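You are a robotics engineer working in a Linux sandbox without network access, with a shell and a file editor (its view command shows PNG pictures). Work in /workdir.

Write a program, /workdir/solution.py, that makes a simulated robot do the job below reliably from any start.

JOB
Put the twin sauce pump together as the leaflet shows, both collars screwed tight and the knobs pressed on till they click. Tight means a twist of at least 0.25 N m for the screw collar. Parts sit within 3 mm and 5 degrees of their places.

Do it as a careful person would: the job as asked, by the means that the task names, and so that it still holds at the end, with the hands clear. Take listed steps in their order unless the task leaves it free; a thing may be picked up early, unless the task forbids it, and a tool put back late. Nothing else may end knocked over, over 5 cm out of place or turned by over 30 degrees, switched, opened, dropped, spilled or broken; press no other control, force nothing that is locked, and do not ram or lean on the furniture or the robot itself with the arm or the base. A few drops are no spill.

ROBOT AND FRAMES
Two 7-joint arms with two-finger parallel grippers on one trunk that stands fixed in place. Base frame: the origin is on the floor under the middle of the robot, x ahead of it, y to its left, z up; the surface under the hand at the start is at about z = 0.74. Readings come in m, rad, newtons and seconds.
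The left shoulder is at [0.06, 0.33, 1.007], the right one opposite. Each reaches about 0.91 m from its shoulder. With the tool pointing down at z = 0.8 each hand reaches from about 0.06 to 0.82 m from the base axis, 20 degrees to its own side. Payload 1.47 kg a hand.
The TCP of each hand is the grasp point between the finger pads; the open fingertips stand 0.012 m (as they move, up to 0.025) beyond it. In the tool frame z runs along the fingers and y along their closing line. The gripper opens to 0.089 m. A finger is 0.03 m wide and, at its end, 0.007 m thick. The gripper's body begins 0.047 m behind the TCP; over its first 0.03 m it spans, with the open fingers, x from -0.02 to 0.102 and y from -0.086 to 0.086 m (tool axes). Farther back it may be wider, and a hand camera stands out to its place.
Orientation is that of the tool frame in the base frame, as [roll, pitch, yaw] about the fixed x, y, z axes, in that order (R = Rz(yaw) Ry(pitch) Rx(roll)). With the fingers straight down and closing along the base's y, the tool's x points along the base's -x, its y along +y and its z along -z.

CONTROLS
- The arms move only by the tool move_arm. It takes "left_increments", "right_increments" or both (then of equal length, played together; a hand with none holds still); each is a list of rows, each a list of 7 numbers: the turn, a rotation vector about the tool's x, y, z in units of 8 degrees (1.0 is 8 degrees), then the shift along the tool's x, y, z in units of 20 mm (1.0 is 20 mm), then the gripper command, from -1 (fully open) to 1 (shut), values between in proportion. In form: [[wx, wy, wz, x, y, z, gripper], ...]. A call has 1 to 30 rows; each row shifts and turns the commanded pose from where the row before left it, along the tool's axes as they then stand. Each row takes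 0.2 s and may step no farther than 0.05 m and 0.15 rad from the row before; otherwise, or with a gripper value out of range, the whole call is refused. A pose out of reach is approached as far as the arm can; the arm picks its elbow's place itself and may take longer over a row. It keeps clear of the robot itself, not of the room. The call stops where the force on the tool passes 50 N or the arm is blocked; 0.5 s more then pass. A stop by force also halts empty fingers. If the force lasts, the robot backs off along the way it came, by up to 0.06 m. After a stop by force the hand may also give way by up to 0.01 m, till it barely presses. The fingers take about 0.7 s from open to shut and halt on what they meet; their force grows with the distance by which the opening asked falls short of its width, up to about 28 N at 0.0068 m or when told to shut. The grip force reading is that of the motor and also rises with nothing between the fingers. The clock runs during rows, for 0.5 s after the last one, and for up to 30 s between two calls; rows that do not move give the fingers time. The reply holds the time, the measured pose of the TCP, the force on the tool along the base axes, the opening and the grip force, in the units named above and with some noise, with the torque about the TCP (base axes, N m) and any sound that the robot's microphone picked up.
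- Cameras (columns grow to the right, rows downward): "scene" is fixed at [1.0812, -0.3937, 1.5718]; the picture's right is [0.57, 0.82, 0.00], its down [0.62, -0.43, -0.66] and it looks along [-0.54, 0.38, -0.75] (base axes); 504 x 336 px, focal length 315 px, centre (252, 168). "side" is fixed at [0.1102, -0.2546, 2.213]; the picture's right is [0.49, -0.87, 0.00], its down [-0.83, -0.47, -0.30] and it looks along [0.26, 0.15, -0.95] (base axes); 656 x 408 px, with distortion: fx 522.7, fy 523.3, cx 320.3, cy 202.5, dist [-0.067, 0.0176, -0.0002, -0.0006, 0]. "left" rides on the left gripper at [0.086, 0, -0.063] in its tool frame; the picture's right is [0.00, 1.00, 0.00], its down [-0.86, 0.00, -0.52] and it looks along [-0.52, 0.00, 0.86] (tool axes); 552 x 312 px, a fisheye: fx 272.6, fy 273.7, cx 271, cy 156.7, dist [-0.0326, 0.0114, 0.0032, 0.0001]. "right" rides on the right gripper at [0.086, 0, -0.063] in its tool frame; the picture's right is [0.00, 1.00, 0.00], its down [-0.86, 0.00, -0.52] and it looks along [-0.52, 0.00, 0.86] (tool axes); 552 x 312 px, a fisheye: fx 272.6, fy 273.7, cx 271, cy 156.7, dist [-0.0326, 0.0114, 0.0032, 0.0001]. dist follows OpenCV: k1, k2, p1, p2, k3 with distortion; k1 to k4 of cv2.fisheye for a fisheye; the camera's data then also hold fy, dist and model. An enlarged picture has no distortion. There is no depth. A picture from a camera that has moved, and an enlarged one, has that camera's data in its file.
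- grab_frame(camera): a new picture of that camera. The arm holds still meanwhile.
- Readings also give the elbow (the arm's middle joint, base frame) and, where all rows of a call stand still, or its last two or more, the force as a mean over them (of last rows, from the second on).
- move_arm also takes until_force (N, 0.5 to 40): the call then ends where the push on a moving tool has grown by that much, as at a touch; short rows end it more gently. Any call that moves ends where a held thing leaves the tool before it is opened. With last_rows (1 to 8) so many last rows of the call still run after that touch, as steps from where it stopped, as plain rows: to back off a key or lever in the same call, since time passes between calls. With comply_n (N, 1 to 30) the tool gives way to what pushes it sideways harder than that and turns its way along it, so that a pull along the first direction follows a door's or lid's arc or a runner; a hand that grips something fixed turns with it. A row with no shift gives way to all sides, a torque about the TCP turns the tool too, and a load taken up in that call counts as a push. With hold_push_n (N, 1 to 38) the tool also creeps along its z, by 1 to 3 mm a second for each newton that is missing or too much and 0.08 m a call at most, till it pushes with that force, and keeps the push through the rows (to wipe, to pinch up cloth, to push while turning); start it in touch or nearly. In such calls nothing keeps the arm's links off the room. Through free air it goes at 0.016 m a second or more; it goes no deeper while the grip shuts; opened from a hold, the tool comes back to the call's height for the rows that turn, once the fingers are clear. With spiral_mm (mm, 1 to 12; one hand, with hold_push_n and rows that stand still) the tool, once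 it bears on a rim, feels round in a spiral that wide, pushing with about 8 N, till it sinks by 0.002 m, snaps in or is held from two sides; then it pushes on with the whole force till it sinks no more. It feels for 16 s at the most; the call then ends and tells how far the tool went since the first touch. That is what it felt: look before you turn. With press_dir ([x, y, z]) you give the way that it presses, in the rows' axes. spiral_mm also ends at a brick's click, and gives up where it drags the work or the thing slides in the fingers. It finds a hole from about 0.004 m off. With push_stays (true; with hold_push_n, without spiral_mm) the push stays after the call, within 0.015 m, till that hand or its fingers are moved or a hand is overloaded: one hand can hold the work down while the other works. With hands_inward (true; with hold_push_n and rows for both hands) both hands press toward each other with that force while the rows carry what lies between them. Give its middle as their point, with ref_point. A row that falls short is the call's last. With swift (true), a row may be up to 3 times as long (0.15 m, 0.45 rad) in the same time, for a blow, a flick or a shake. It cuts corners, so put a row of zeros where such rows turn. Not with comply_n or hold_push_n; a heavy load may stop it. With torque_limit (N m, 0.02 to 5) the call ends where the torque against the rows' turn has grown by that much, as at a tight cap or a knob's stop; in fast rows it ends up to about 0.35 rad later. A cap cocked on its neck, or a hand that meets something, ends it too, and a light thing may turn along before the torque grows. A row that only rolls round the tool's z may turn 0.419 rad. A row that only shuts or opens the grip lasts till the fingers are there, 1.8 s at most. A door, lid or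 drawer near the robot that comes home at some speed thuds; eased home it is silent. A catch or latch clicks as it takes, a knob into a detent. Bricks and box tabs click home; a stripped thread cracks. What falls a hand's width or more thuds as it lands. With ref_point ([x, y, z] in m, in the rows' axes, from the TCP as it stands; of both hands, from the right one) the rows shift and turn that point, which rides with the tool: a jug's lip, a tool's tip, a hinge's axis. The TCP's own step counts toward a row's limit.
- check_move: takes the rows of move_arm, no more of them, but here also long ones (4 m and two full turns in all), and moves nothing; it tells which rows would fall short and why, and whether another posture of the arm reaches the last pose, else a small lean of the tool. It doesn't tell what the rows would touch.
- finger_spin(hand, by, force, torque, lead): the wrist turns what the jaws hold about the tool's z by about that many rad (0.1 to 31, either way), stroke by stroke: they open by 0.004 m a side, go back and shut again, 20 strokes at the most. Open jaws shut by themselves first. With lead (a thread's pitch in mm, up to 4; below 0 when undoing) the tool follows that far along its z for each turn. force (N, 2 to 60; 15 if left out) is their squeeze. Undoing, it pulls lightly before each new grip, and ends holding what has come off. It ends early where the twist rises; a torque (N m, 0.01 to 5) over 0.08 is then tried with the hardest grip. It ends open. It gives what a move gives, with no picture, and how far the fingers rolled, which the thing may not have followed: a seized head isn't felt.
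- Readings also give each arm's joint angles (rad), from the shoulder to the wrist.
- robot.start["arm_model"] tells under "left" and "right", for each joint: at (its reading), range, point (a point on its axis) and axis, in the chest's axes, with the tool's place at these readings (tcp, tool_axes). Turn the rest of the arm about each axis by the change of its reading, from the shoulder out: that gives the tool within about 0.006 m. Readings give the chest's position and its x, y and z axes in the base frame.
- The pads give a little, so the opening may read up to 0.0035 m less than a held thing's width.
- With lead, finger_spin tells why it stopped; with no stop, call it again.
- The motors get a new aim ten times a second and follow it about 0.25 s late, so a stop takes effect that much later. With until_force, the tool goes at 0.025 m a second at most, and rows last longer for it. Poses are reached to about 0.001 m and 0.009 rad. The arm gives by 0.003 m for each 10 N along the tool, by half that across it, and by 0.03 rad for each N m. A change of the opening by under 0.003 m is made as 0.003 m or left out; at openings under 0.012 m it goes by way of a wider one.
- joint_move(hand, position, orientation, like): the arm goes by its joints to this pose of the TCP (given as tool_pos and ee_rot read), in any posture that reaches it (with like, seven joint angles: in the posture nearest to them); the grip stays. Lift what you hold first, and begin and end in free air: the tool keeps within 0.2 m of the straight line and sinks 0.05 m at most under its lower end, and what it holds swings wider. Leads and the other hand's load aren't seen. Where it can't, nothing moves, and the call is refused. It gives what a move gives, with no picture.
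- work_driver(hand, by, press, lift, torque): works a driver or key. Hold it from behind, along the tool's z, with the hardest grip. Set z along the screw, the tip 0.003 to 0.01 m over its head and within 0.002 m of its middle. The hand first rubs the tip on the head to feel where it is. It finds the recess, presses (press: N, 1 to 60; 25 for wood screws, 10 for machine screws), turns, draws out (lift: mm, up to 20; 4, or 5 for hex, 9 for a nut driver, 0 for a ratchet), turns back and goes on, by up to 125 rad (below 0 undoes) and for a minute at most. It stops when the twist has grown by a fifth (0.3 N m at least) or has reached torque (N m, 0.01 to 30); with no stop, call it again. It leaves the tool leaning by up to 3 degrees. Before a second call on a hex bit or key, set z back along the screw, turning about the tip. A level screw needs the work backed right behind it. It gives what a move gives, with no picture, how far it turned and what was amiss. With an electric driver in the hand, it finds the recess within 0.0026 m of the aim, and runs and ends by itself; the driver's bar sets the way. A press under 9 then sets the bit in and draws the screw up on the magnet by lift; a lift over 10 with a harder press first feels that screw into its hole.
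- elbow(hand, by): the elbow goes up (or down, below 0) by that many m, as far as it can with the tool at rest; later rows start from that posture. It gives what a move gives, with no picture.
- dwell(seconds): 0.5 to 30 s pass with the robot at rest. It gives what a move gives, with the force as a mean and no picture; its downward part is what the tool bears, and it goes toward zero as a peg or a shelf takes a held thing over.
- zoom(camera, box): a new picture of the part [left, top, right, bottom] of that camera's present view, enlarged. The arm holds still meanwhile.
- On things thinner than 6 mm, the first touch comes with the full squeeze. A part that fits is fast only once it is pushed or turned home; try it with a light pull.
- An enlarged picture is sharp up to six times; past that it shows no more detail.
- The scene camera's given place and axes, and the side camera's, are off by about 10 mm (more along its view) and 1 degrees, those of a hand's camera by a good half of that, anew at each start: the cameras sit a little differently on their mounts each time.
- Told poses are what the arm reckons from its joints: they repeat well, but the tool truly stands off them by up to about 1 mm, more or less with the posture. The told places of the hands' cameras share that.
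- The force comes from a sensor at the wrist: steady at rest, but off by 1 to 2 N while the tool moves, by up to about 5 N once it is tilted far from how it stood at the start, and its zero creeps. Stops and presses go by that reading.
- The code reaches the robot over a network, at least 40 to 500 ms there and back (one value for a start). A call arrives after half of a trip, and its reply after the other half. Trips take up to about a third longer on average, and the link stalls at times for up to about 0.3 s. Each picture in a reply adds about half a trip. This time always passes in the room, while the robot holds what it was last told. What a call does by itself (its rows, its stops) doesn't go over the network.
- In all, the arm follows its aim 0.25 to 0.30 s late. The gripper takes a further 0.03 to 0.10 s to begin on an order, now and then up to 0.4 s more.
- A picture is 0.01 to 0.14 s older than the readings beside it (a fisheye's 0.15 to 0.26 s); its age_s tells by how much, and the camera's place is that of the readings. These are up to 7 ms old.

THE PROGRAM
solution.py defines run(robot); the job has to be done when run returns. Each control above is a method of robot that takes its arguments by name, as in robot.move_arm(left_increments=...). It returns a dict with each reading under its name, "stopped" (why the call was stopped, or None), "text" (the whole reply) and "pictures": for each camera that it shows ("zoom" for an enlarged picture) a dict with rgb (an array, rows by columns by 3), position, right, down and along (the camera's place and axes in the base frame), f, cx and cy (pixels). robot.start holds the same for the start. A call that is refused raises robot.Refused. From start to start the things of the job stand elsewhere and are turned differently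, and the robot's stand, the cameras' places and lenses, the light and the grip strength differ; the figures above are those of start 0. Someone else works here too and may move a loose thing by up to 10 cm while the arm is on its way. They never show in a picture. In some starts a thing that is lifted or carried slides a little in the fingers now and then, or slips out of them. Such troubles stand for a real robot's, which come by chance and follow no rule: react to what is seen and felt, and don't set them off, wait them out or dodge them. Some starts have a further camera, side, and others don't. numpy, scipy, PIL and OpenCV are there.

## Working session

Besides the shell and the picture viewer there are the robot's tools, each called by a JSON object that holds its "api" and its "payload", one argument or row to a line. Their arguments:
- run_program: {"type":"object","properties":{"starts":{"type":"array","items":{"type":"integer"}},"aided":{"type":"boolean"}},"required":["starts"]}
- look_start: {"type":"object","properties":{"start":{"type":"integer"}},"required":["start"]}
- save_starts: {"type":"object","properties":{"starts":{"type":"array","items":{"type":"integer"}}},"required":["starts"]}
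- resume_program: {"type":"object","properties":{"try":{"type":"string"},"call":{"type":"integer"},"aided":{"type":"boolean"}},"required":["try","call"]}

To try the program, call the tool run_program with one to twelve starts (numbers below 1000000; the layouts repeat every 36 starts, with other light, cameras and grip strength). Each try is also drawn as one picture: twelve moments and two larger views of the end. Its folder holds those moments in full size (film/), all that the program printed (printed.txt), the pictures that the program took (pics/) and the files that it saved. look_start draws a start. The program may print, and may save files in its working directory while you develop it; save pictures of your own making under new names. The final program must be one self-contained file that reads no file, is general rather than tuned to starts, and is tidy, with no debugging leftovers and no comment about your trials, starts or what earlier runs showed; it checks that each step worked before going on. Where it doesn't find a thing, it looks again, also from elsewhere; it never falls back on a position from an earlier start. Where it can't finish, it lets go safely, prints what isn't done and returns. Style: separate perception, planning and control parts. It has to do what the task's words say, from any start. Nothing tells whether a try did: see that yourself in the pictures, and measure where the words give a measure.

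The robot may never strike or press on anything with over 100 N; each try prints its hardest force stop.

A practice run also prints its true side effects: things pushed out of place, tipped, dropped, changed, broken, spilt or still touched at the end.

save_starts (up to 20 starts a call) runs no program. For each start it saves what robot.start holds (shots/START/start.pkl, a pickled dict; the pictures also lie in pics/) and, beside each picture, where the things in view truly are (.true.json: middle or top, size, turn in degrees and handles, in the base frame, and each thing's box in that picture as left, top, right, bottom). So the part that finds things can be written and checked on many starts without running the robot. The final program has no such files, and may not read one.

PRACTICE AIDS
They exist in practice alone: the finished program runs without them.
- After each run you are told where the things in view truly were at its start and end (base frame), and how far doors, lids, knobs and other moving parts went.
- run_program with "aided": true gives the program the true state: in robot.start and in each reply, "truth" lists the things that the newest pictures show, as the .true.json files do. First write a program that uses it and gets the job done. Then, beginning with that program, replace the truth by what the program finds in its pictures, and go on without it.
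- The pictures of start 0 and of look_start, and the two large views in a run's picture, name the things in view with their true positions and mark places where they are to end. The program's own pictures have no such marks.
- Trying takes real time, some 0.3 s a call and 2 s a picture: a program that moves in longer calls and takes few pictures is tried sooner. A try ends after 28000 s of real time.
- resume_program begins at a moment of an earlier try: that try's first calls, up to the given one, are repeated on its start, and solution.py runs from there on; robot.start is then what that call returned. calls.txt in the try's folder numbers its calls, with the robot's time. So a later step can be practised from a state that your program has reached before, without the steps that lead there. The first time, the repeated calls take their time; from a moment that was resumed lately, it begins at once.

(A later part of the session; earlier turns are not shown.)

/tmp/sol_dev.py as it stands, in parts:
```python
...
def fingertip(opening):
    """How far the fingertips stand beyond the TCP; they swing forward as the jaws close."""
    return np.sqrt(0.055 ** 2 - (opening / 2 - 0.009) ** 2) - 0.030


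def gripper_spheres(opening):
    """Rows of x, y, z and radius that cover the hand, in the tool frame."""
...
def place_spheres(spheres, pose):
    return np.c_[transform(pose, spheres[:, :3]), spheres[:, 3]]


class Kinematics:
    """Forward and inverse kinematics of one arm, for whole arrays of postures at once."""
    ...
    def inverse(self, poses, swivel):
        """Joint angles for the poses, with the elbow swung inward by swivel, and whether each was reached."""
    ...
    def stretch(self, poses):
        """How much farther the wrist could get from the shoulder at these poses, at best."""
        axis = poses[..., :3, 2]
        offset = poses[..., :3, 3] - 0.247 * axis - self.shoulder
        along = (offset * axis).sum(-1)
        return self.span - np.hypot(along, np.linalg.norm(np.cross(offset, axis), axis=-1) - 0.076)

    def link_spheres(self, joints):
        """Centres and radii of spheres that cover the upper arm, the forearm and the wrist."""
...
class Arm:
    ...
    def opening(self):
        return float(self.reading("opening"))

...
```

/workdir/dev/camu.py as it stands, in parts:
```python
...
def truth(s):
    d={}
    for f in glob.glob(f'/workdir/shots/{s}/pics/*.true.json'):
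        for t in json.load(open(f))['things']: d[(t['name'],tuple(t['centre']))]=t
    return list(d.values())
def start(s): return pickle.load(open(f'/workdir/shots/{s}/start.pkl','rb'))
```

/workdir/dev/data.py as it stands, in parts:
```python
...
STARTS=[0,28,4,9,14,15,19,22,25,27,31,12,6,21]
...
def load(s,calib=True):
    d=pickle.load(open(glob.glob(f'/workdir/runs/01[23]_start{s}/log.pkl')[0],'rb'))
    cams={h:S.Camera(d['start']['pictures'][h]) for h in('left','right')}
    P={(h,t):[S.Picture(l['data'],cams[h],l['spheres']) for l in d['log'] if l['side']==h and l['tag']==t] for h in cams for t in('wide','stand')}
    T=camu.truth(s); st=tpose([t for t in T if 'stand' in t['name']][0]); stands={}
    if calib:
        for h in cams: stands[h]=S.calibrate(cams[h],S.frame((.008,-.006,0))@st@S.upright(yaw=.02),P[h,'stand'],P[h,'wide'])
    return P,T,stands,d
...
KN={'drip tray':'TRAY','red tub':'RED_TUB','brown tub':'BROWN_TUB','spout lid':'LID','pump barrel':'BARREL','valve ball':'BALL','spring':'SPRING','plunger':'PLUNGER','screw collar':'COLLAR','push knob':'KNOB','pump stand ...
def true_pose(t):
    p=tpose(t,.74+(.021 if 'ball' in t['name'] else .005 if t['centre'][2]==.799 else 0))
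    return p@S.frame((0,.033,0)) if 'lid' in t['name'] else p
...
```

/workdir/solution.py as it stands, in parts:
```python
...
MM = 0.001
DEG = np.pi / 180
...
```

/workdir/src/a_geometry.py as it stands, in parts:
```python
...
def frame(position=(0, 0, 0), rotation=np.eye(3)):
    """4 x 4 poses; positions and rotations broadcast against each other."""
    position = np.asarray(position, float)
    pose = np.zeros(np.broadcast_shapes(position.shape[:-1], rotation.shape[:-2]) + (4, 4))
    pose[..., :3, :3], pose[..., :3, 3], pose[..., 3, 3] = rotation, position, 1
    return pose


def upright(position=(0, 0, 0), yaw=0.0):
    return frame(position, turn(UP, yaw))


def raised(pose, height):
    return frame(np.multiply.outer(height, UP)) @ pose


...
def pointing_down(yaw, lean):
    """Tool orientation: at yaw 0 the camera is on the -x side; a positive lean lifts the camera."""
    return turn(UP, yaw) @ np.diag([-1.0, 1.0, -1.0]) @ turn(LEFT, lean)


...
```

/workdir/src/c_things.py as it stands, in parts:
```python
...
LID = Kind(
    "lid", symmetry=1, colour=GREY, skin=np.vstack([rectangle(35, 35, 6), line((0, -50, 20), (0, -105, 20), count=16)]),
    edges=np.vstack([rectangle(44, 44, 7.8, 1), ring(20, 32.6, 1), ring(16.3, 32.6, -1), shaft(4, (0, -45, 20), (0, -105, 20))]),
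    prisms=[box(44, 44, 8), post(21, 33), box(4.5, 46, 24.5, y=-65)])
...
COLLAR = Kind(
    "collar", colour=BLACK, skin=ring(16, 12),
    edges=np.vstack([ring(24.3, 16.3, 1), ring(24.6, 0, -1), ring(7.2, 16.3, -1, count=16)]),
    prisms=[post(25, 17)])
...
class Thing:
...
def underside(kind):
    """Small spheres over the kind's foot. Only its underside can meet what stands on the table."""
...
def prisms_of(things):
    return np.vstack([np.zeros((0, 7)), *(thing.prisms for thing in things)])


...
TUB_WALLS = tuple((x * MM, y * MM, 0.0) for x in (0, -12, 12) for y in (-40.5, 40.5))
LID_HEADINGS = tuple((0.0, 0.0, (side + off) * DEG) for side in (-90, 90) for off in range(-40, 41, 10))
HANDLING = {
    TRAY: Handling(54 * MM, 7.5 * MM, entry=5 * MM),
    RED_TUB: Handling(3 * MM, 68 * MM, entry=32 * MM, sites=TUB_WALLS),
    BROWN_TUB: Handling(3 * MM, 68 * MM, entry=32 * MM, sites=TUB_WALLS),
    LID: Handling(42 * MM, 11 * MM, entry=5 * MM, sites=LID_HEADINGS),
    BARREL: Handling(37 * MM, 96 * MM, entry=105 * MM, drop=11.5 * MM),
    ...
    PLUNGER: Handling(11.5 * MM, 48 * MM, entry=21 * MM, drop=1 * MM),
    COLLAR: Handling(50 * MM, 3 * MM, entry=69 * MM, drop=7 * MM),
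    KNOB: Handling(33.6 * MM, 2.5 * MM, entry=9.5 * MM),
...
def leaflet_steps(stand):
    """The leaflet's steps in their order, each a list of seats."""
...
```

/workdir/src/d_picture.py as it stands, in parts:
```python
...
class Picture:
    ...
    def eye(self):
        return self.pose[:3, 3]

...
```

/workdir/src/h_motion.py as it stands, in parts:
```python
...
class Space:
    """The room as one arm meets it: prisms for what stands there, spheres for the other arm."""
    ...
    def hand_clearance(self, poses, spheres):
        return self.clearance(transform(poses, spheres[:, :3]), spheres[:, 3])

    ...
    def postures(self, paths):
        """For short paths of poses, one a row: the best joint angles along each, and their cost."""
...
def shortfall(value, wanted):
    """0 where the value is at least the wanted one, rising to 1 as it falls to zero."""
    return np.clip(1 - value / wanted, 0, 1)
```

```bash
cd /workdir/src; cat h_motion.py i_grasp.py k_control.py; cat ../dev/c1.py ../dev/build.py
```

```text
# ======================================================================================
# Planning: postures, routes and viewpoints
# ======================================================================================

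SWIVELS = np.array([0.0, 0.35, 0.7, 1.0, -0.35])
LINK_MARGIN = 15 * MM
TRAVEL_MARGIN = 20 * MM


class Space:
    """The room as one arm meets it: prisms for what stands there, spheres for the other arm."""

    def __init__(self, kinematics, prisms, other_arm):
        self.kinematics, self.prisms, self.other_arm = kinematics, prisms, other_arm

    def clearance(self, centres, radii):
        low, high = centres.reshape(-1, 3).min(0), centres.reshape(-1, 3).max(0)
        reach = self.prisms[:, 3:6].sum(1, keepdims=True) + 0.12
        near = ((self.prisms[:, :2] + reach > low[:2]) & (self.prisms[:, :2] - reach < high[:2])).all(1)
        return (prism_distance(self.prisms[near & (self.prisms[:, 6] > low[2] - 0.12)], centres) - radii).min(-1)

    def gap_to_other_arm(self, centres, radii):
        big, others = radii > 0.015, self.other_arm[self.other_arm[:, 3] > 0.01]
        apart = np.linalg.norm(centres[..., big, None, :] - others[:, :3], axis=-1)
        return (apart - others[:, 3] - radii[big, None]).min((-1, -2)) - 0.02

    def hand_clearance(self, poses, spheres):
        return self.clearance(transform(poses, spheres[:, :3]), spheres[:, 3])

    def arm_clearance(self, joints):
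        links = self.kinematics.link_spheres(joints)
        return np.minimum(self.clearance(*links), self.gap_to_other_arm(*links))

    def postures(self, paths):
        """For short paths of poses, one a row: the best joint angles along each, and their cost."""
        count, length = paths.shape[:2]
        joints, cost = np.zeros((count, length, 7)), np.full(count, np.inf)
        stretch = self.kinematics.stretch(paths).min(1)
        within = np.flatnonzero(stretch > 8 * MM)
        for swivel in SWIVELS:
            within = within[cost[within] > 0.4 * abs(swivel)]
            if not len(within):
                break
            tried, reached = self.kinematics.inverse(paths[within].reshape(-1, 4, 4), swivel)
            tried = tried.reshape(-1, length, 7)
            gap, slack = self.arm_clearance(tried).min(1), self.kinematics.slack(tried).min(1)
            smooth = np.abs(np.diff(tried, axis=1)).max((1, 2), initial=0) < 1.5
            price = 0.4 * abs(swivel) + 2 * shortfall(gap, 0.07) ** 2 + shortfall(slack, 0.35)
            better = reached.reshape(-1, length).all(1) & smooth & (gap > LINK_MARGIN) & (price < cost[within])
            joints[within[better]], cost[within[better]] = tried[better], price[better]
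        return joints, cost + shortfall(stretch, 0.035)

    def travel_clearance(self, joints, spheres):
        poses = self.kinematics.forward(joints)[2]
        hand = transform(poses, spheres[:, :3]), spheres[:, 3]
        return np.minimum.reduce([self.clearance(*hand), self.gap_to_other_arm(*hand), self.arm_clearance(joints)])

    def is_free(self, first, last, spheres):
        """Whether the joints can go evenly from one posture to the other."""
        joints = np.linspace(first, last, 8 + int(np.abs(last - first).max() / 0.06))
        places = self.kinematics.forward(joints)[2][:, :3, 3]
        detour = np.linalg.norm(places - np.linspace(places[0], places[-1], len(places)), axis=1).max()
        if detour > 0.16 or places[:, 2].min() < places[[0, -1], 2].min() - 0.04:
            return False
        gaps = self.travel_clearance(joints, spheres)
        return gaps.min() > min(TRAVEL_MARGIN, gaps[[0, -1]].min() - 2 * MM)

    def route(self, first, last, spheres):
        """Postures that lead from the first to the last through free air."""
        if self.is_free(first, last, spheres):
            return [last]
        nodes = np.vstack([first, last, self.waypoints(first, last, spheres)])
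        lengths = np.linalg.norm((nodes[:, None] - nodes) * [1, 1, 1, 1, 0.5, 0.5, 0.2], axis=-1) + 0.3
        checked = set()
        for _ in range(400):
            distance, towards = dijkstra(lengths, indices=1, return_predecessors=True)
            if np.isinf(distance[0]):
                break
            chain = [0]
            while chain[-1] != 1:
                chain.append(towards[chain[-1]])
            for a, b in zip(chain, chain[1:]):
                if (a, b) not in checked and not self.is_free(nodes[a], nodes[b], spheres):
                    lengths[a, b] = lengths[b, a] = 0
                    break
                checked.add((a, b))
            else:
                return list(nodes[chain[1:]])
        raise Trouble("no free route for the arm")

    def waypoints(self, first, last, spheres):
        """Free postures above both ends of a route, drawn in toward the shoulder by various amounts."""
        poses = []
        for end in self.kinematics.forward(np.array([first, last]))[2]:
            inward = unit((self.kinematics.shoulder + (0.2, -0.15 * self.kinematics.outward, 0) - end[:3, 3]) * (1, 1, 0))
            for rise, pull, spin in itertools.product((0.03, 0.08, 0.16, 0.26), (0, 0.06, 0.16), (0, -1.5, 1.5)):
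                poses.append(frame(end[:3, 3] + rise * UP + pull * inward, turn(UP, spin) @ end[:3, :3]))
        joints, cost = self.postures(np.array(poses)[:, None])
        joints = joints[np.isfinite(cost), 0]
        return joints[self.travel_clearance(joints, spheres) > TRAVEL_MARGIN] if len(joints) else joints

    def viewpoint(self, target, yaw, lean, distance):
        """The posture nearest to the wished one from which the camera sees the target, past open fingers."""
        changes = np.array(list(itertools.product(np.arange(-60, 61, 15), (-8, 0, 8, 16, 24), (0.8, 0.9, 1, 1.2))))
        rotations = pointing_down(yaw + changes[:, 0] * DEG, lean + changes[:, 1] * DEG)
        sight = CAMERA_POSE[:3, 3] + distance * changes[:, 2:] * (turn(LEFT, 10 * DEG - CAMERA_PITCH) @ UP)
        poses = frame(target - (rotations @ sight[..., None])[..., 0], rotations)
        joints, cost = self.postures(poses[:, None])
        cost += np.abs(changes - (0, 0, 1)) @ (1 / 40, 1 / 20, 4)
        cost[self.travel_clearance(joints[:, 0], gripper_spheres(FULL_OPENING)) < TRAVEL_MARGIN] = np.inf
        return joints[cost.argmin(), 0] if np.isfinite(cost.min()) else None


def shortfall(value, wanted):
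    """0 where the value is at least the wanted one, rising to 1 as it falls to zero."""
    return np.clip(1 - value / wanted, 0, 1)


# ======================================================================================
# Planning: grasps
# ======================================================================================

LEANS = np.array([0, 10, 20, 30, 40, -10, -20]) * DEG
FINGER_GAPS = np.array([9, 4.5]) * MM
LIFTS = np.array([0.05, 0.07, 0.09, 0.11, 0.13, 0.16, 0.2])
HEADING_STEP = 10 * DEG
LEAST_CLEARANCE = 1.5 * MM


@dataclass
class Approach:
    """A straight way down to a pose of the hand, from the hover posture that lies lift above it."""
    pose: np.ndarray
    lift: float
    hover: np.ndarray
    opening: float
    cost: float
    stroke: float = 0.0


def hand_on_part(handling, site, lean):
    """The tool's pose in the part's frame. A leaning hand takes the part near the pads' low corner."""
    x, y, heading = site
    aside = np.clip(30 * MM * np.sin(lean), -7 * MM, 7 * MM)
    height = handling.lowest + (15 * MM - abs(aside)) * abs(np.sin(lean))
    rotation = pointing_down(heading, lean)
    return frame((x, y, height) - rotation @ (-aside, 0, fingertip(handling.width)), rotation)


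def grips(kind):
    """The tool's possible poses in the part's frame, and what each costs."""
    handling = HANDLING[kind]
    options = list(itertools.product(handling.sites, LEANS))
    costs = [(lean / 0.6) ** 2 * (1 if lean > 0 else 5) + 0.3 * (site[0] != 0) + 0.4 * (kind is LID) * abs(np.cos(site[2]))
             for site, lean in options]
    return np.array([hand_on_part(handling, site, lean) for site, lean in options]), np.array(costs)


def approaches(space, kind, pose, holds, placing):
    """For each hold, the best approach to the part at the pose, over the turns that leave it the same; or None."""
    handling = HANDLING[kind]
    turns = np.arange(0, 2 * np.pi - 0.01, 2 * np.pi / kind.symmetry if kind.symmetry else HEADING_STEP)
    hands = (pose @ upright(yaw=-turns) @ holds[:, None]).reshape(-1, 4, 4)
    hold_of = np.repeat(np.arange(len(holds)), len(turns))
    cost, opening, lift = np.full(len(hands), np.inf), np.zeros(len(hands)), np.zeros(len(hands))
    near = np.flatnonzero(space.kinematics.stretch(hands) > 0)
    if len(near):
        cost[near], opening[near] = finger_room(space, hands[near], handling, placing)
    for i in np.unique(hold_of[np.isfinite(cost)]):
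        usable = np.flatnonzero(np.isfinite(cost) & (hold_of == i))
        spheres = np.vstack([gripper_spheres(opening[usable].max()), place_spheres(underside(kind), np.linalg.inv(holds[i]))])
        clear = space.hand_clearance(raised(hands[usable][:, None], LIFTS), spheres) > np.where(LIFTS < LIFTS[-1], 0.022, 0)
        lift[usable] = LIFTS[clear.argmax(1)]
        cost[usable[~clear.any(1)]] = np.inf
    usable, hovers = np.flatnonzero(np.isfinite(cost)), np.zeros((len(hands), 7))
    if len(usable):
        joints, posture_cost = space.postures(np.stack([raised(hands[usable], lift[usable]), hands[usable]], 1))
        hovers[usable], cost[usable] = joints[:, 0], cost[usable] + posture_cost
    stroke = np.zeros(len(hands))
    if placing and kind is COLLAR:
        stroke = free_strokes(cost.reshape(len(holds), -1) < 2).ravel()
        cost += np.where(stroke > 25 * DEG, 3 * shortfall(stroke, LONGEST_STROKE), np.inf)
    best = cost.reshape(len(holds), -1).argmin(1) + len(turns) * np.arange(len(holds))
    return [Approach(hands[i], lift[i], hovers[i], opening[i], cost[i], stroke[i]) if np.isfinite(cost[i]) else None for i in best]


def finger_room(space, hands, handling, placing):
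    """The cost of the room that the hand has at each pose, and the best opening for going in or coming out."""
    beside = space.without_tops_below(hands, handling)
    costs = []
    for gap in FINGER_GAPS:
        spheres = gripper_spheres(min(handling.width + 2 * gap, FULL_OPENING))
        room = np.minimum(beside.hand_clearance(hands, spheres), 1)
        costs.append(np.where(room > LEAST_CLEARANCE, 3 * shortfall(room, gap + 3 * MM) ** 2, np.inf))
    costs = np.array(costs) + np.array([[0], [0.05 if placing else 0.6]])
    return costs.min(0), handling.width + 2 * FINGER_GAPS[costs.argmin(0)]


LONGEST_STROKE = 150 * DEG


def free_strokes(usable):
    """For each heading in each row: how far the hand can turn on clockwise through usable headings."""
    ahead = np.array([np.roll(usable, -k, axis=1) for k in range(round(LONGEST_STROKE / HEADING_STEP) + 1)])
    return (np.cumprod(ahead, axis=0).sum(0) - 1) * HEADING_STEP


# ======================================================================================
# Control
# ======================================================================================

class Link:
    """The connection to the robot; it keeps the newest readings."""

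    def __init__(self, robot):
        self.robot, self.readings = robot, dict(robot.start)

    def call(self, control, **arguments):
        try:
            reply = getattr(self.robot, control)(**arguments)
        except self.robot.Refused as refusal:
            raise Trouble(f"{control} was refused: {refusal}") from refusal
        self.readings.update(reply)
        return reply


class Arm:
    """One arm with its gripper and camera. Rows are relative, so the commanded pose is tracked here."""

    def __init__(self, link, side):
        self.link, self.side = link, side
        self.kinematics = Kinematics(link.readings, side)
        self.camera = Camera(link.readings["pictures"][side])
        self.aim = self.pose
        self.asked_opening = self.opening

    def reading(self, name):
        return np.array(self.link.readings[f"{self.side}_{name}"], float)

    @property
    def pose(self):
        return frame(self.reading("tool_pos"), Rotation.from_euler("xyz", self.reading("ee_rot")).as_matrix())

    @property
    def joints(self):
        return self.reading("joint angles")

    @property
    def opening(self):
        return float(self.reading("opening"))

    def spheres(self):
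        return np.vstack([np.column_stack(self.kinematics.link_spheres(self.joints)),
                          place_spheres(gripper_spheres(self.opening), self.pose)])

    def row(self, start, end):
        step = np.linalg.inv(start) @ end
        grip = np.clip(1 - 2 * self.asked_opening / FULL_OPENING, -1, 1)
        return [*map(float, rotation_vector(step[:3, :3]) / (8 * DEG)), *map(float, step[:3, 3] / 0.02), float(grip)]

    def follow(self, poses, **options):
        """Moves through the poses, one a row, and returns the last reply; a stop ends the move."""
        for first in range(0, len(poses), 30):
            path = [self.aim, *poses[first:first + 30]]
            rows = [self.row(start, end) for start, end in zip(path, path[1:])]
            reply = self.link.call("move_arm", **{f"{self.side}_increments": rows}, **options)
            self.aim = self.pose if reply["stopped"] or "hold_push_n" in options else path[-1]
            if reply["stopped"]:
                break
        return reply

    def move(self, target, step=0.02, **options):
        """Moves in a straight line, by at most step a row."""
        shift = target[:3, 3] - self.aim[:3, 3]
        rotation = rotation_vector(self.aim[:3, :3].T @ target[:3, :3])
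        count = int(max(np.linalg.norm(shift) / step, np.linalg.norm(rotation) / 0.1)) + 1
        parts = np.arange(1, count + 1)[:, None] / count
        return self.follow(frame(self.aim[:3, 3] + parts * shift, self.aim[:3, :3] @ rotation_matrix(parts * rotation)), **options)

    def set_opening(self, opening):
        self.asked_opening = opening
        return self.follow([self.aim])

    def swing(self, joints):
        """Goes by the joints to a posture."""
        pose = self.kinematics.forward(joints)[2]
        angles = Rotation.from_matrix(pose[:3, :3]).as_euler("xyz")
        reply = self.link.call("joint_move", hand=self.side, position=pose[:3, 3].tolist(),
                               orientation=angles.tolist(), like=joints.tolist())
        self.aim = self.pose if reply["stopped"] else pose
        return reply

    def photograph(self, target, radius, hidden_by):
        reply = self.link.call("zoom", camera=self.side, box=self.camera.zoom_box(self.pose, target, radius))
        return Picture(reply["pictures"]["zoom"], self.camera, hidden_by)

    def rest(self, seconds=0.5):
        return self.link.call("dwell", seconds=seconds)


import pickle,sys,os,re,time
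sys.path.insert(0,'/workdir/dev')
def run(robot):
    import camu
    n=int(re.search(r'start(\d+)',os.getcwd()).group(1))
    stand=np.array([t['centre'] for t in camu.truth(n%36) if 'stand' in t['name']][0])
    link=Link(robot); A={h:Arm(link,h) for h in('left','right')}; log=[]
    sp=lambda:np.vstack([a.spheres() for a in A.values()])
    T=find_table([Picture(link.readings['pictures'][h],A[h].camera,sp()) for h in A],.74)
    mid=T.mean(0); half=(T[1]-T[0])/2
    prisms=np.array([[*mid,0,*half,0,.87],[.5,T[1,1]-.02+1,0,2,1,0,3],[T[1,0],mid[1],0,.22,.28,0,1.0]])
    def space(a): return Space(a.kinematics,prisms,A['left' if a.side=='right' else 'right'].spheres())
    def go(a,q):
        t=time.time(); r=space(a).route(a.joints,q,gripper_spheres(.089)); t=time.time()-t
        for w in r:
            rep=a.swing(w)
    def park(a):
        o=a.kinematics.outward
        P=frame((.30,o*.27 if o>0 else -.36,1.18),pointing_down(o*np.array([90,120,150])*DEG,0)); q,c=space(a).postures(P[:,None]); go(a,q[c.argmin(),0])
    def shot(a,target,radius,tag):
        r=link.call('zoom',camera=a.side,box=a.camera.zoom_box(a.pose,target,radius)); log.append(dict(side=a.side,tag=tag,data=r['pictures']['zoom'],spheres=sp(),hand=a.pose,joints=a.joints))
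    park(A['right'])
    for a in A.values():
        o=a.kinematics.outward; C=np.array([mid[0]-.05,mid[1]+o*.28,.76])
        for yaw,lean in((-35,0),(40,0),(120,0),(190,15)):
            q=space(a).viewpoint(C,o*yaw*DEG,lean*DEG,.48)
            if q is None: print('no view',a.side,yaw); continue
            go(a,q); a.rest(); shot(a,C,.34,'wide')
        for yaw,lean,d in((200,10,.42),(270,0,.30),(170,25,.26),(90,-10,.26),(20,0,.32)):
            q=space(a).viewpoint(stand,o*yaw*DEG,lean*DEG,d)
            if q is None: print('no view',a.side,yaw); continue
            go(a,q); a.rest(); shot(a,stand,.15,'stand')
        park(a)
    pickle.dump(dict(log=log,start={k:v for k,v in robot.start.items()}),open('log.pkl','wb'))
"build.py [extra files...] : joins src/*.py (+ extras) into solution.py; `from build import S` gives the namespace"
import glob,sys,types
def text(extra=()): return ''.join(open(f).read() for f in sorted(glob.glob('/workdir/src/*.py'))+list(extra)).rstrip('\n')+'\n'
if __name__=='__main__':
    t=text(sys.argv[1:]); compile(t,'solution','exec'); open('/workdir/solution.py','w').write(t); print(t.count('\n'),'lines')
else:
    open('/tmp/sol_dev.py','w').write(text()); sys.path.insert(0,'/tmp'); import sol_dev as S
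```

```bash
cd /workdir/dev; cat data.py camu.py mont.py t8.py
```

```text
from build import S
import pickle,glob,numpy as np,cv2,camu
from mont import mont
STARTS=[0,28,4,9,14,15,19,22,25,27,31,12,6,21]
def tpose(t,z=.74): return S.upright((*t['centre'][:2],z),np.radians(t['yaw']))
def load(s,calib=True):
    d=pickle.load(open(glob.glob(f'/workdir/runs/01[23]_start{s}/log.pkl')[0],'rb'))
    cams={h:S.Camera(d['start']['pictures'][h]) for h in('left','right')}
    P={(h,t):[S.Picture(l['data'],cams[h],l['spheres']) for l in d['log'] if l['side']==h and l['tag']==t] for h in cams for t in('wide','stand')}
    T=camu.truth(s); st=tpose([t for t in T if 'stand' in t['name']][0]); stands={}
    if calib:
        for h in cams: stands[h]=S.calibrate(cams[h],S.frame((.008,-.006,0))@st@S.upright(yaw=.02),P[h,'stand'],P[h,'wide'])
    return P,T,stands,d
def draw(pic,items,k=1,blockers=S.NO_PRISMS):
    im=cv2.resize(np.clip(pic.rgb,0,255).astype(np.uint8),None,fx=k,fy=k,interpolation=cv2.INTER_CUBIC)
    for edges,pose in items:
        o=S.Outline(edges,pose,pic,blockers)
        for u in o.pixels: cv2.circle(im,tuple(int(x) for x in ((u+.5)*k-.5)*16),20,(255,0,255),-1,cv2.LINE_AA,4)
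    return im
def fast(s):
    P,T,_,d=load(s,False); C=pickle.load(open('/workdir/dev/calib.pkl','rb'))[s]
    for (h,t),ps in P.items():
        for p in ps: p.camera.mount=C['mount'][h]; p.mask_robot()
    return P,T,C['stand'],d
KN={'drip tray':'TRAY','red tub':'RED_TUB','brown tub':'BROWN_TUB','spout lid':'LID','pump barrel':'BARREL','valve ball':'BALL','spring':'SPRING','plunger':'PLUNGER','screw collar':'COLLAR','push knob':'KNOB','pump stand':'STAND'}
def true_pose(t):
    p=tpose(t,.74+(.021 if 'ball' in t['name'] else .005 if t['centre'][2]==.799 else 0))
    return p@S.frame((0,.033,0)) if 'lid' in t['name'] else p
def fit_dims(model,dims,free,items,spread,reaches=(4,3,2,1.5,1,.7),dspread=5.):
    "items: list of [pose,pictures]; model(**dims)->edges (constant sample count)"
    n=len(free); x=np.zeros(n+6*len(items)); sp=np.r_[[dspread]*n,np.tile(spread,len(items))]
    D=lambda x:dict(dims,**{k:dims[k]+x[i] for i,k in enumerate(free)})
    PO=lambda x,j:items[j][0]@S.nudge(x[n+6*j:n+6*j+6])
    def pts(e,pose,pic):
        rays=e[:,:3]-S.transform(np.linalg.inv(pose),pic.eye[None]); return e[:,:3]+e[:,9:]*S.unit(np.cross(e[:,3:6],rays))
    for r in reaches:
        e=model(**D(x)); seen=[]
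        for j,(pose,pics) in enumerate(items):
            for o in S.outlines(e,PO(x,j),pics):
                al=pts(e,PO(x,j),o.picture); idx=np.linalg.norm(al[None]-o.points[:,None],axis=2).argmin(1); seen.append((j,o.match(r/1000),idx))
        def mis(x):
            e=model(**D(x)); out=[]
            for j,o,idx in seen:
                p=PO(x,j); out.append(((o.picture.project(S.transform(p,pts(e,p,o.picture)[idx]))-o.pixels)*o.normals).sum(1)-o.offsets)
            return np.concatenate(out)
        w=np.concatenate([o.weights for _,o,_ in seen]); x=S.robust_step(mis,w,x,sp,max(.25*r/1000/seen[0][1].pixel_size,.5))
    print({k:round(float(v),2) for k,v in D(x).items() if k in free},'med px',np.median(abs(mis(x))[w>.5]).round(2),int(w.sum()),len(w))
    return D(x),[PO(x,j) for j in range(len(items))]
import numpy as np, cv2, pickle, json, glob
def project(p,P):
    A=np.array([p['right'],p['down'],p['along']]); q=(np.asarray(P)-p['position'])@A.T
    m=p.get('model')
    if m=='fisheye':
        r=np.hypot(q[...,0],q[...,1]); th=np.arctan2(r,q[...,2]); k=p['dist']; d=th*(1+k[0]*th**2+k[1]*th**4+k[2]*th**6+k[3]*th**8)/np.maximum(r,1e-9)
        return np.stack([p['cx']+p['f']*q[...,0]*d,p['cy']+p['fy']*q[...,1]*d],-1)
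    x,y=q[...,0]/q[...,2],q[...,1]/q[...,2]
    if m=='radial':
        k=p['dist']; r2=x*x+y*y; s=1+k[0]*r2+k[1]*r2**2
        x,y=x*s+2*k[2]*x*y+k[3]*(r2+2*x*x),y*s+k[2]*(r2+2*y*y)+2*k[3]*x*y
    return np.stack([p['cx']+p['f']*x,p['cy']+p.get('fy',p['f'])*y],-1)
def ortho(p,z,x0,x1,y0,y1,res):
    X,Y=np.meshgrid(np.arange(x1,x0,-res),np.arange(y1,y0,-res),indexing='ij')
    uv=project(p,np.stack([X,Y,np.full_like(X,z)],-1)).astype(np.float32)
    return cv2.remap(p['rgb'],uv[...,0],uv[...,1],cv2.INTER_LINEAR)
def truth(s):
    d={}
    for f in glob.glob(f'/workdir/shots/{s}/pics/*.true.json'):
        for t in json.load(open(f))['things']: d[(t['name'],tuple(t['centre']))]=t
    return list(d.values())
def start(s): return pickle.load(open(f'/workdir/shots/{s}/start.pkl','rb'))
import sys,pickle,numpy as np,cv2
from PIL import Image
def mont(ims,cols,size=None,out='/workdir/v/m.png',labels=None):
    T=[]
    size=size or (max(i.shape[1] for i in ims),max(i.shape[0] for i in ims))
    for k,i in enumerate(ims):
        if i.ndim==2: i=np.dstack([i]*3)
        s=min(size[0]/i.shape[1],size[1]/i.shape[0]); j=cv2.resize(i,None,fx=s,fy=s,interpolation=cv2.INTER_AREA if s<1 else cv2.INTER_CUBIC)[:size[1],:size[0]]
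        t=np.zeros((size[1],size[0],3),np.uint8); t[:j.shape[0],:j.shape[1]]=j
        if labels: cv2.putText(t,str(labels[k]),(4,16),0,0.5,(255,255,0),1)
        T.append(t)
    while len(T)%cols: T.append(np.zeros_like(T[0]))
    Image.fromarray(np.vstack([np.hstack(T[i:i+cols]) for i in range(0,len(T),cols)])).save(out)
if __name__=='__main__':
    import glob
    run=sorted(glob.glob(f'/workdir/runs/{sys.argv[1]}*'))[0]
    L=pickle.load(open(run+'/log.pkl','rb')); idx=eval(sys.argv[2]); cols=int(sys.argv[3]); sz=eval(sys.argv[4]) if len(sys.argv)>4 else None
    mont([L[i]['pic']['rgb'] for i in idx],cols,sz,labels=[f"{i} {L[i]['tag']}" for i in idx],out=sys.argv[5] if len(sys.argv)>5 else '/workdir/v/m.png')
from data import *
import time,sys
ORDER=[(S.STAND,1),(S.LEAFLET,1),(S.RED_TUB,1),(S.BROWN_TUB,1),(S.RACK,2),(S.TRAY,1),(S.LID,2),(S.BARREL,2),(S.COLLAR,2),(S.KNOB,2),(S.BALL,2),(S.PLUNGER,2),(S.SPRING,2)]
OUT={}
for s in eval(sys.argv[1]) if len(sys.argv)>1 else STARTS:
    P,T,st,d=fast(s); W=P['left','wide']+P['right','wide']; t0=time.time()
    B=S.find_table(W,.74); M=S.TableMap(W,B,(st['left'][2,3]+st['right'][2,3])/2); known=[]; txt=''
    for k,n in ORDER:
        t1=time.time(); f=S.find(k,M,known,n); known+=f[:n]
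        tr=[true_pose(t) for t in T if getattr(S,KN[t['name']]) is k]
        err=max([min([np.linalg.norm((p-x.pose)[:2,3]) for x in f[:n]],default=1)+(min(abs(S.wrap(S.yaw_of(p)-S.yaw_of(x.pose),2*np.pi/k.symmetry)) for x in f[:n])>.05 if k.symmetry and f else 0) for p in tr],default=0)
        txt+=f"{k.name[:4]} {' '.join(f'{x.rating*100:.0f}' for x in f[:n])}{'/%.0f'%(f[n].rating*100) if len(f)>n else ''}{' !!%.0f'%(err*1000) if err>.003 or len(f)<n else ''}|"
    print(s,round(time.time()-t0),txt); OUT[s]=(B,[(x.kind.name,x.pose) for x in known])
if len(sys.argv)==1: pickle.dump(OUT,open('scenes.pkl','wb'))
```

View /workdir/start0/pics/000_side.png

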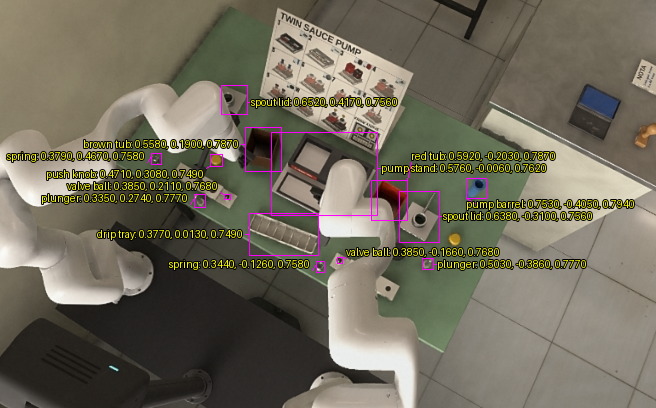

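```bash
cd /workdir; df -h . | tail -1; du -sh runs; ls runs/013_start4 runs/013_start4/pics | head -30; cat runs/013_start4/calls.txt | head; cat dev/lib1.py | head -60; python3 - <<'E'
import sys; sys.path.insert(0,'/workdir/dev')
import camu,numpy as np
for s in range(36):
    t=[t for t in camu.truth(s) if 'stand' in t['name']][0]; print(s,t['centre'][:2],t['yaw'],len(camu.truth(s)),end=' | ')
E
```

```text
/dev/vda        252G  2.2G   80G   3% /
634M	runs
runs/013_start4:
calls.txt
film
film.png
log.pkl
pics
printed.txt
solution.py

runs/013_start4/pics:
000_left.json
000_left.png
000_right.json
000_right.png
000_scene.json
000_scene.png
000_side.json
000_side.png
005_zoom.json
005_zoom.png
009_zoom.json
009_zoom.png
013_zoom.json
013_zoom.png
016_zoom.json
016_zoom.png
020_zoom.json
020_zoom.png
024_zoom.json
024_zoom.png
1 2.9 s joint_move
2 9.7 s joint_move
3 11.0 s dwell
4 11.4 s zoom
5 18.1 s joint_move
6 19.4 s dwell
7 19.8 s zoom
8 22.7 s joint_move
9 24.1 s dwell
10 24.4 s zoom
def turn(axis, angle):
    axis=np.asarray(axis,float); K=np.cross(np.eye(3),axis); a=np.asarray(angle,float)[...,None,None]
    return np.eye(3)+np.sin(a)*K+(1-np.cos(a))*(K@K)
def unit(v): return v/np.linalg.norm(v,axis=-1,keepdims=True)
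class Kin:
    def __init__(s,start,h):
        m=start['arm_model'][h]; c=np.array(start['chest position'])
        s.at=np.array(m['at']); s.pt=np.array(m['point'])+c; s.ax=unit(np.array(m['axis'])); s.tcp=np.array(m['tcp'])+c; s.R=np.array(m['tool_axes']).T
        s.lim=np.array(m['range']); s.side=1 if h=='left' else -1
    def fk(s,q):
        R=np.broadcast_to(np.eye(3),q.shape[:-1]+(3,3)); t=np.zeros(q.shape[:-1]+(3,)); P=[];A=[]
        for i in range(7):
            P.append(R@s.pt[i]+t); A.append(R@s.ax[i]); R=R@turn(s.ax[i],q[...,i]-s.at[i]); t=P[-1]-R@s.pt[i]
        return np.stack(P,-2),np.stack(A,-2),R@s.tcp+t,R@s.R
    def ik(s,p,R,sw=0.):
        p=np.atleast_2d(p); R=R.reshape(-1,3,3); n=len(p); sw=np.broadcast_to(sw,(n,))
        d=p-s.pt[0]; az=np.arctan2(d[:,1],d[:,0]); yaw=np.arctan2(-R[:,1,0],-R[:,0,0])
        q=np.tile([0,.3,0,1.6,0,1.2,0],(n,1)); q[:,0]=-s.side*az; q[:,6]=s.side*(yaw-az)%(2*np.pi)-np.pi
        for it in range(30):
            P,A,t,Q=s.fk(q); w=unit(P[:,4]-P[:,0]); l=unit(np.cross([0,0,1.],w)); nn=l*np.cos(sw)[:,None]+s.side*np.cross(w,l)*np.sin(sw)[:,None]
            e=np.c_[p-t,.3*Rot.from_matrix(R@Q.transpose(0,2,1)).as_rotvec(),-.3*((P[:,3]-P[:,0])*nn).sum(1)]
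            J=np.concatenate([np.cross(A,t[:,None]-P),.3*A,.3*(np.cross(A,P[:,3:4]-P)*nn[:,None]).sum(2,keepdims=True)*(np.arange(7)<3)[:,None]],2)
            dq=np.linalg.solve(J@J.transpose(0,2,1)+2e-4*np.eye(7),J@e[...,None])[...,0]
            q=q+dq*np.minimum(1,.5/abs(dq).max(1,keepdims=True)); q[:,6]=(q[:,6]+np.pi)%(2*np.pi)-np.pi
        return q,np.linalg.norm(e[:,:6],axis=1)
def tip(w): return .012+np.sqrt(.055**2-(.0355-(.089-w)/2)**2)-.042
def jm(b,h,p,R,sw=0.):
    k=Kin(b.r.start if 'arm_model' in b.r.start else pickle.load(open('/workdir/shots/0/start.pkl','rb')),h); q,e=k.ik(np.array(p,float),R,sw); t0=b.last['clock']
    r=b.call('joint_move',hand=h,position=[float(x) for x in p],orientation=[float(x) for x in Rot.from_matrix(R).as_euler('xyz')],like=[float(x) for x in q[0]])
    print('jm',round(r['clock']-t0,1),'s ikerr',round(e[0],4),'dq',np.round(r[h+'_joint angles']-q[0],2),'dp',np.round((r[h+'_tool_pos']-np.array(p))*1000,1),r['stopped'],b.extra())
def fine(b,h,p,R,n=2,**k):
    for i in range(n):
        b.go(h,p,R,**k)
        if np.linalg.norm(b.pose(h)[0]-p)<0.0003: break
    print('   fine',np.round((b.pose(h)[0]-p)*1000,1),np.round(Rot.from_matrix(b.pose(h)[1].T@R).as_rotvec()*1000))
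def tr(b,name,h='left'):
    r=b.call('grab_frame',camera='scene'); 
    print('   truth',[(t['name'],t['centre'],t['yaw'],t['tilt']) for t in r['truth'] if name in t['name']] if isinstance(r['truth'],list) else [(t['name'],t['centre'],t['yaw'],t['tilt']) for t in r['truth']['things'] if name in t['name']])
0 [0.576, -0.006] -88.0 16 | 1 [0.553, -0.01] -87.0 16 | 2 [0.613, -0.005] -89.0 16 | 3 [0.579, -0.001] -88.0 16 | 4 [0.645, 0.019] 88.0 16 | 5 [0.627, -0.078] -95.0 16 | 6 [0.54, 0.005] -90.0 16 | 7 [0.579, 0.027] -91.0 16 | 8 [0.543, -0.011] -94.0 16 | 9 [0.656, 0.049] -88.0 16 | 10 [0.629, -0.081] -87.0 16 | 11 [0.625, -0.094] -90.0 16 | 12 [0.646, -0.063] 89.0 16 | 13 [0.632, -0.029] -90.0 16 | 14 [0.62, 0.038] -176.0 16 | 15 [0.661, -0.078] -96.0 16 | 16 [0.518, -0.027] -90.0 16 | 17 [0.597, -0.073] -89.0 16 | 18 [0.6, -0.073] -85.0 16 | 19 [0.664, -0.068] -91.0 16 | 20 [0.583, -0.025] -88.0 16 | 21 [0.609, -0.078] -93.0 16 | 22 [0.7, 0.014] -92.0 16 | 23 [0.569, -0.018] -88.0 16 | 24 [0.643, -0.037] -89.0 16 | 25 [0.516, -0.033] -94.0 16 | 26 [0.583, -0.087] -88.0 16 | 27 [0.626, -0.006] 7.0 16 | 28 [0.687, -0.074] -94.0 16 | 29 [0.544, -0.04] -94.0 16 | 30 [0.597, 0.044] -91.0 16 | 31 [0.625, 0.069] -172.0 16 | 32 [0.578, -0.062] -92.0 16 | 33 [0.645, -0.078] -92.0 16 | 34 [0.605, -0.041] -88.0 16 | 35 [0.602, 0.033] -94.0 16 | 
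```

```bash
cd /workdir/src; cat > i_grasp.py <<'E'
# ======================================================================================
# Planning: grasps
# ======================================================================================

LEANS = np.array([0, 10, 20, 30, 40, -10, -20]) * DEG
HEADING_STEP = 10 * DEG
LONGEST_STROKE = 150 * DEG
FINGER_GAPS = np.array([9, 4.5]) * MM
ROOM_COSTS = ((1.2 * MM, np.inf), (3.5 * MM, 2.0), (7 * MM, 0.6))  # The cost of having less room beside the fingers.
LIFTS = np.array([0.05, 0.07, 0.09, 0.11, 0.13, 0.16, 0.2])


@dataclass
class Approach:
    """A straight way down to a pose of the hand, from a hover posture that lies lift above it."""
    hand: np.ndarray
    lift: float
    hover: np.ndarray
    opening: float
    stroke: float
    cost: float


@dataclass
class Plan:
    side: str
    thing: Thing
    seat: Seat
    hold: np.ndarray  # The tool's pose in the part's frame.
    pick: Approach
    place: Approach
    cost: float


def hand_on_part(handling, site, lean):
    """The tool's pose in the part's frame. A leaning hand takes the part near the pads' low corner."""
    x, y, heading = site
    aside = np.clip(30 * MM * np.sin(lean), -7 * MM, 7 * MM)
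    height = handling.lowest + (15 * MM - abs(aside)) * abs(np.sin(lean))
    rotation = pointing_down(heading, lean)
    return frame((x, y, height) - rotation @ (-aside, 0, fingertip(handling.width)), rotation)


def grips(kind):
    """The tool's possible poses in the part's frame, and what each costs."""
    handling = HANDLING[kind]
    options = list(itertools.product(handling.sites, LEANS))
    costs = [(lean / 0.6) ** 2 * (1 if lean > 0 else 5) + 0.3 * (site[0] != 0) + 0.4 * (kind is LID) * abs(np.cos(site[2]))
             for site, lean in options]
    return np.array([hand_on_part(handling, site, lean) for site, lean in options]), np.array(costs)


def finger_room(space, hands, width, placing):
    """The cost of the room that the fingers have at each pose, and their best opening for going in or coming out."""
    costs = np.zeros((len(FINGER_GAPS), len(hands)))
    for cost, gap in zip(costs, FINGER_GAPS):
        spheres = gripper_spheres(width + 2 * gap)
        for margin, price in ROOM_COSTS:
            cost[(cost == 0) & (space.widened(margin).hand_clearance(hands, spheres) < 0)] = price
    costs[1] += 0.05
    return costs.min(0), width + 2 * FINGER_GAPS[costs.argmin(0)]


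def free_strokes(usable):
    """For each heading in each row: how far the hand can turn on clockwise through usable headings."""
    ahead = np.array([np.roll(usable, -k, axis=1) for k in range(round(LONGEST_STROKE / HEADING_STEP) + 1)])
    return (np.cumprod(ahead, axis=0).sum(0) - 1) * HEADING_STEP


def approaches(space, kind, pose, holds, placing):
    """For each hold, the best approach to the part at the pose, over the turns that leave it the same; or None."""
    handling = HANDLING[kind]
    turns = np.arange(0, 2 * np.pi - 0.01, 2 * np.pi / kind.symmetry if kind.symmetry else HEADING_STEP)
    hands = (pose @ upright(yaw=-turns) @ holds[:, None]).reshape(-1, 4, 4)
    hold_of = np.repeat(np.arange(len(holds)), len(turns))
    cost, (opening, lift, stroke) = np.full(len(hands), np.inf), np.zeros((3, len(hands)))
    usable = np.flatnonzero(space.kinematics.stretch(hands) > 0)
    if len(usable):
        cost[usable], opening[usable] = finger_room(space, hands[usable], handling.width, placing)
    least_lift = handling.entry - handling.drop + 40 * MM if placing else 0
    for i in np.unique(hold_of[np.isfinite(cost)]):
        usable = np.flatnonzero(np.isfinite(cost) & (hold_of == i))
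        spheres = laden_spheres(kind, holds[i], opening[usable].max())
        clear = (space.hand_clearance(raised(hands[usable][:, None], LIFTS), spheres) > 22 * MM) & (LIFTS >= least_lift)
        lift[usable] = LIFTS[clear.argmax(1)]
        cost[usable[~clear.any(1)]] = np.inf
    usable, hovers = np.flatnonzero(np.isfinite(cost)), np.zeros((len(hands), 7))
    if len(usable):
        joints, posture_cost = space.postures(np.stack([raised(hands[usable], lift[usable]), hands[usable]], 1))
        hovers[usable], cost[usable] = joints[:, 0], cost[usable] + posture_cost
    if placing and kind is COLLAR:
        stroke = free_strokes(cost.reshape(len(holds), -1) < 2.5).ravel()
        cost += np.where(stroke > 25 * DEG, 3 * shortfall(stroke, LONGEST_STROKE), np.inf)
    best = cost.reshape(len(holds), -1).argmin(1) + len(turns) * np.arange(len(holds))
    return [Approach(hands[i], lift[i], hovers[i], opening[i], stroke[i], cost[i]) if np.isfinite(cost[i]) else None for i in best]


def laden_spheres(kind, hold, opening):
    return np.vstack([gripper_spheres(opening), place_spheres(underside(kind), np.linalg.inv(hold))])


def plans(spaces, things, seats):
    """For each pair of a thing and a seat, the cheapest way to bring it there with one of the arms."""
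    kind, best = things[0].kind, {}
    holds, hold_costs = grips(kind)
    for side, space in spaces.items():
        picks = {thing: approaches(space, kind, thing.pose, holds, False) for thing in things}
        if not any(map(any, picks.values())):
            continue
        places = {seat: approaches(space, kind, raised(seat.pose, HANDLING[kind].drop), holds, True) for seat in seats}
        for thing, seat in itertools.product(things, seats):
            for hold, hold_cost, pick, place in zip(holds, hold_costs, picks[thing], places[seat]):
                if pick and place:
                    plan = Plan(side, thing, seat, hold, pick, place, hold_cost + pick.cost + place.cost)
                    best[thing, seat] = min(plan, best.get((thing, seat), plan), key=lambda p: p.cost)
    return list(best.values())


def next_plan(options):
    """The plan that is cheapest together with the best one that it leaves for the other seat."""
    def total(plan):
        rest = [other.cost for other in options if other.thing is not plan.thing and other.seat is not plan.seat]
        return 1.01 * plan.cost + min(rest, default=100)
    return min(options, key=total)


E
python3 - <<'E'
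import re
p='/workdir/src/h_motion.py'; t=open(p).read()
t=t.replace('''    def clearance(self, centres, radii):''','''    def widened(self, margin):
        return Space(self.kinematics, self.prisms + (0, 0, 0, 0, 0, margin, 0), self.other_arm)

    def clearance(self, centres, radii):''')
open(p,'w').write(t)
p='/workdir/src/c_things.py'; t=open(p).read()
t=t.replace("range(-40, 41, 10)","range(-30, 31, 10)").replace("drop=7 * MM","drop=3.5 * MM")
open(p,'w').write(t)
E
cd ../dev; cat > t9.py <<'E'
from data import *
import time,sys
KINDS={k.name:k for k in vars(S).values() if isinstance(k,S.Kind)}
SC=pickle.load(open('scenes.pkl','rb'))
def parked(K,o):
    P=S.frame((.30,.27 if o>0 else -.36,1.18),S.pointing_down(o*np.array([120])*S.DEG,0)); q,ok=K.inverse(P,0.); q=q[0]
    return np.vstack([np.column_stack(K.link_spheres(q)),S.place_spheres(S.gripper_spheres(.089),P[0])])
for s in eval(sys.argv[1]) if len(sys.argv)>1 else STARTS:
    T,L=SC[s]; things=[S.Thing(KINDS[n],p) for n,p in L]; st=camu.start(s)
    tr=camu.truth(s)
    things=[t for t in things if t.kind not in (S.BALL,S.SPRING)]+[S.Thing(getattr(S,KN[t['name']]),true_pose(t)) for t in tr if t['name'] in('valve ball','spring')]
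    K={h:S.Kinematics(st,h) for h in('left','right')}; other={'left':parked(K['right'],-1),'right':parked(K['left'],1)}
    mid=T.mean(0); half=(T[1]-T[0])/2; room=np.array([[*mid,0,*half,0,.74],[.5,T[1,1]+1,0,2,1,0,3]]); t0=time.time(); txt=''
    for step in S.leaflet_steps(things[0]):
        while any(x.thing is None for x in step):
            kind=[x for x in step if x.thing is None][0].kind; seats=[x for x in step if x.thing is None and x.kind is kind]
            loose=[t for t in things if t.kind is kind and not t.assembled]
            sp={h:S.Space(K[h],np.vstack([room,S.prisms_of(things)]),other[h]) for h in K}
            o=S.plans(sp,loose,seats) if loose else []
            if not o:
                txt+=f' !!{kind.name}({len(loose)})'; th=loose[0] if loose else S.Thing(kind,np.eye(4)); seat=seats[0]
            else:
                p=S.next_plan(o); th,seat=p.thing,p.seat; lean=np.degrees(np.arcsin(p.hold[:3,0]@S.UP))
                if p.cost>1.5 or kind is S.COLLAR: txt+=f" {kind.name[:4]}:{p.side[0]}{lean:.0f}/{p.pick.cost:.1f}/{p.place.cost:.1f}"+(f"s{np.degrees(p.place.stroke):.0f}" if kind is S.COLLAR else '')
            th.pose=seat.pose; th.assembled=True; seat.thing=th
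    print(s,round(time.time()-t0),txt,flush=True)
E
python3 t9.py
```

```text
0 18  coll:r0/0.0/0.0s150 coll:l0/0.0/0.0s150
28 11  coll:r20/0.0/0.6s130 coll:r30/0.0/1.0s100
4 12  coll:l0/0.0/0.0s150 coll:r0/0.0/0.0s150
9 11  lid:l20/1.1/0.0 coll:l20/0.0/0.1s150 coll:r30/0.0/0.6s120
14 10  coll:l0/0.0/0.0s150 coll:r20/0.0/0.8s110
15 8  coll:r10/0.0/0.0s150 coll:r30/0.0/0.7s120
19 10  coll:r20/0.0/0.2s140 coll:r30/0.0/0.8s110
22 9  coll:l30/0.0/0.8s110 coll:r30/0.0/1.0s100
25 17  coll:r0/0.0/0.0s150 coll:l0/0.0/0.0s150
27 14  coll:r0/0.0/0.0s150 coll:l20/0.0/0.2s140
31 10  coll:r0/0.0/0.0s150 coll:l20/0.0/0.6s120
12 11  coll:r0/0.0/0.0s150 coll:r0/0.0/0.0s150 !!knob(0)
6 17  coll:r0/0.0/0.0s150 coll:l0/0.0/0.0s150
21 14  coll:r0/0.0/0.0s150 coll:r20/0.0/0.0s150
```

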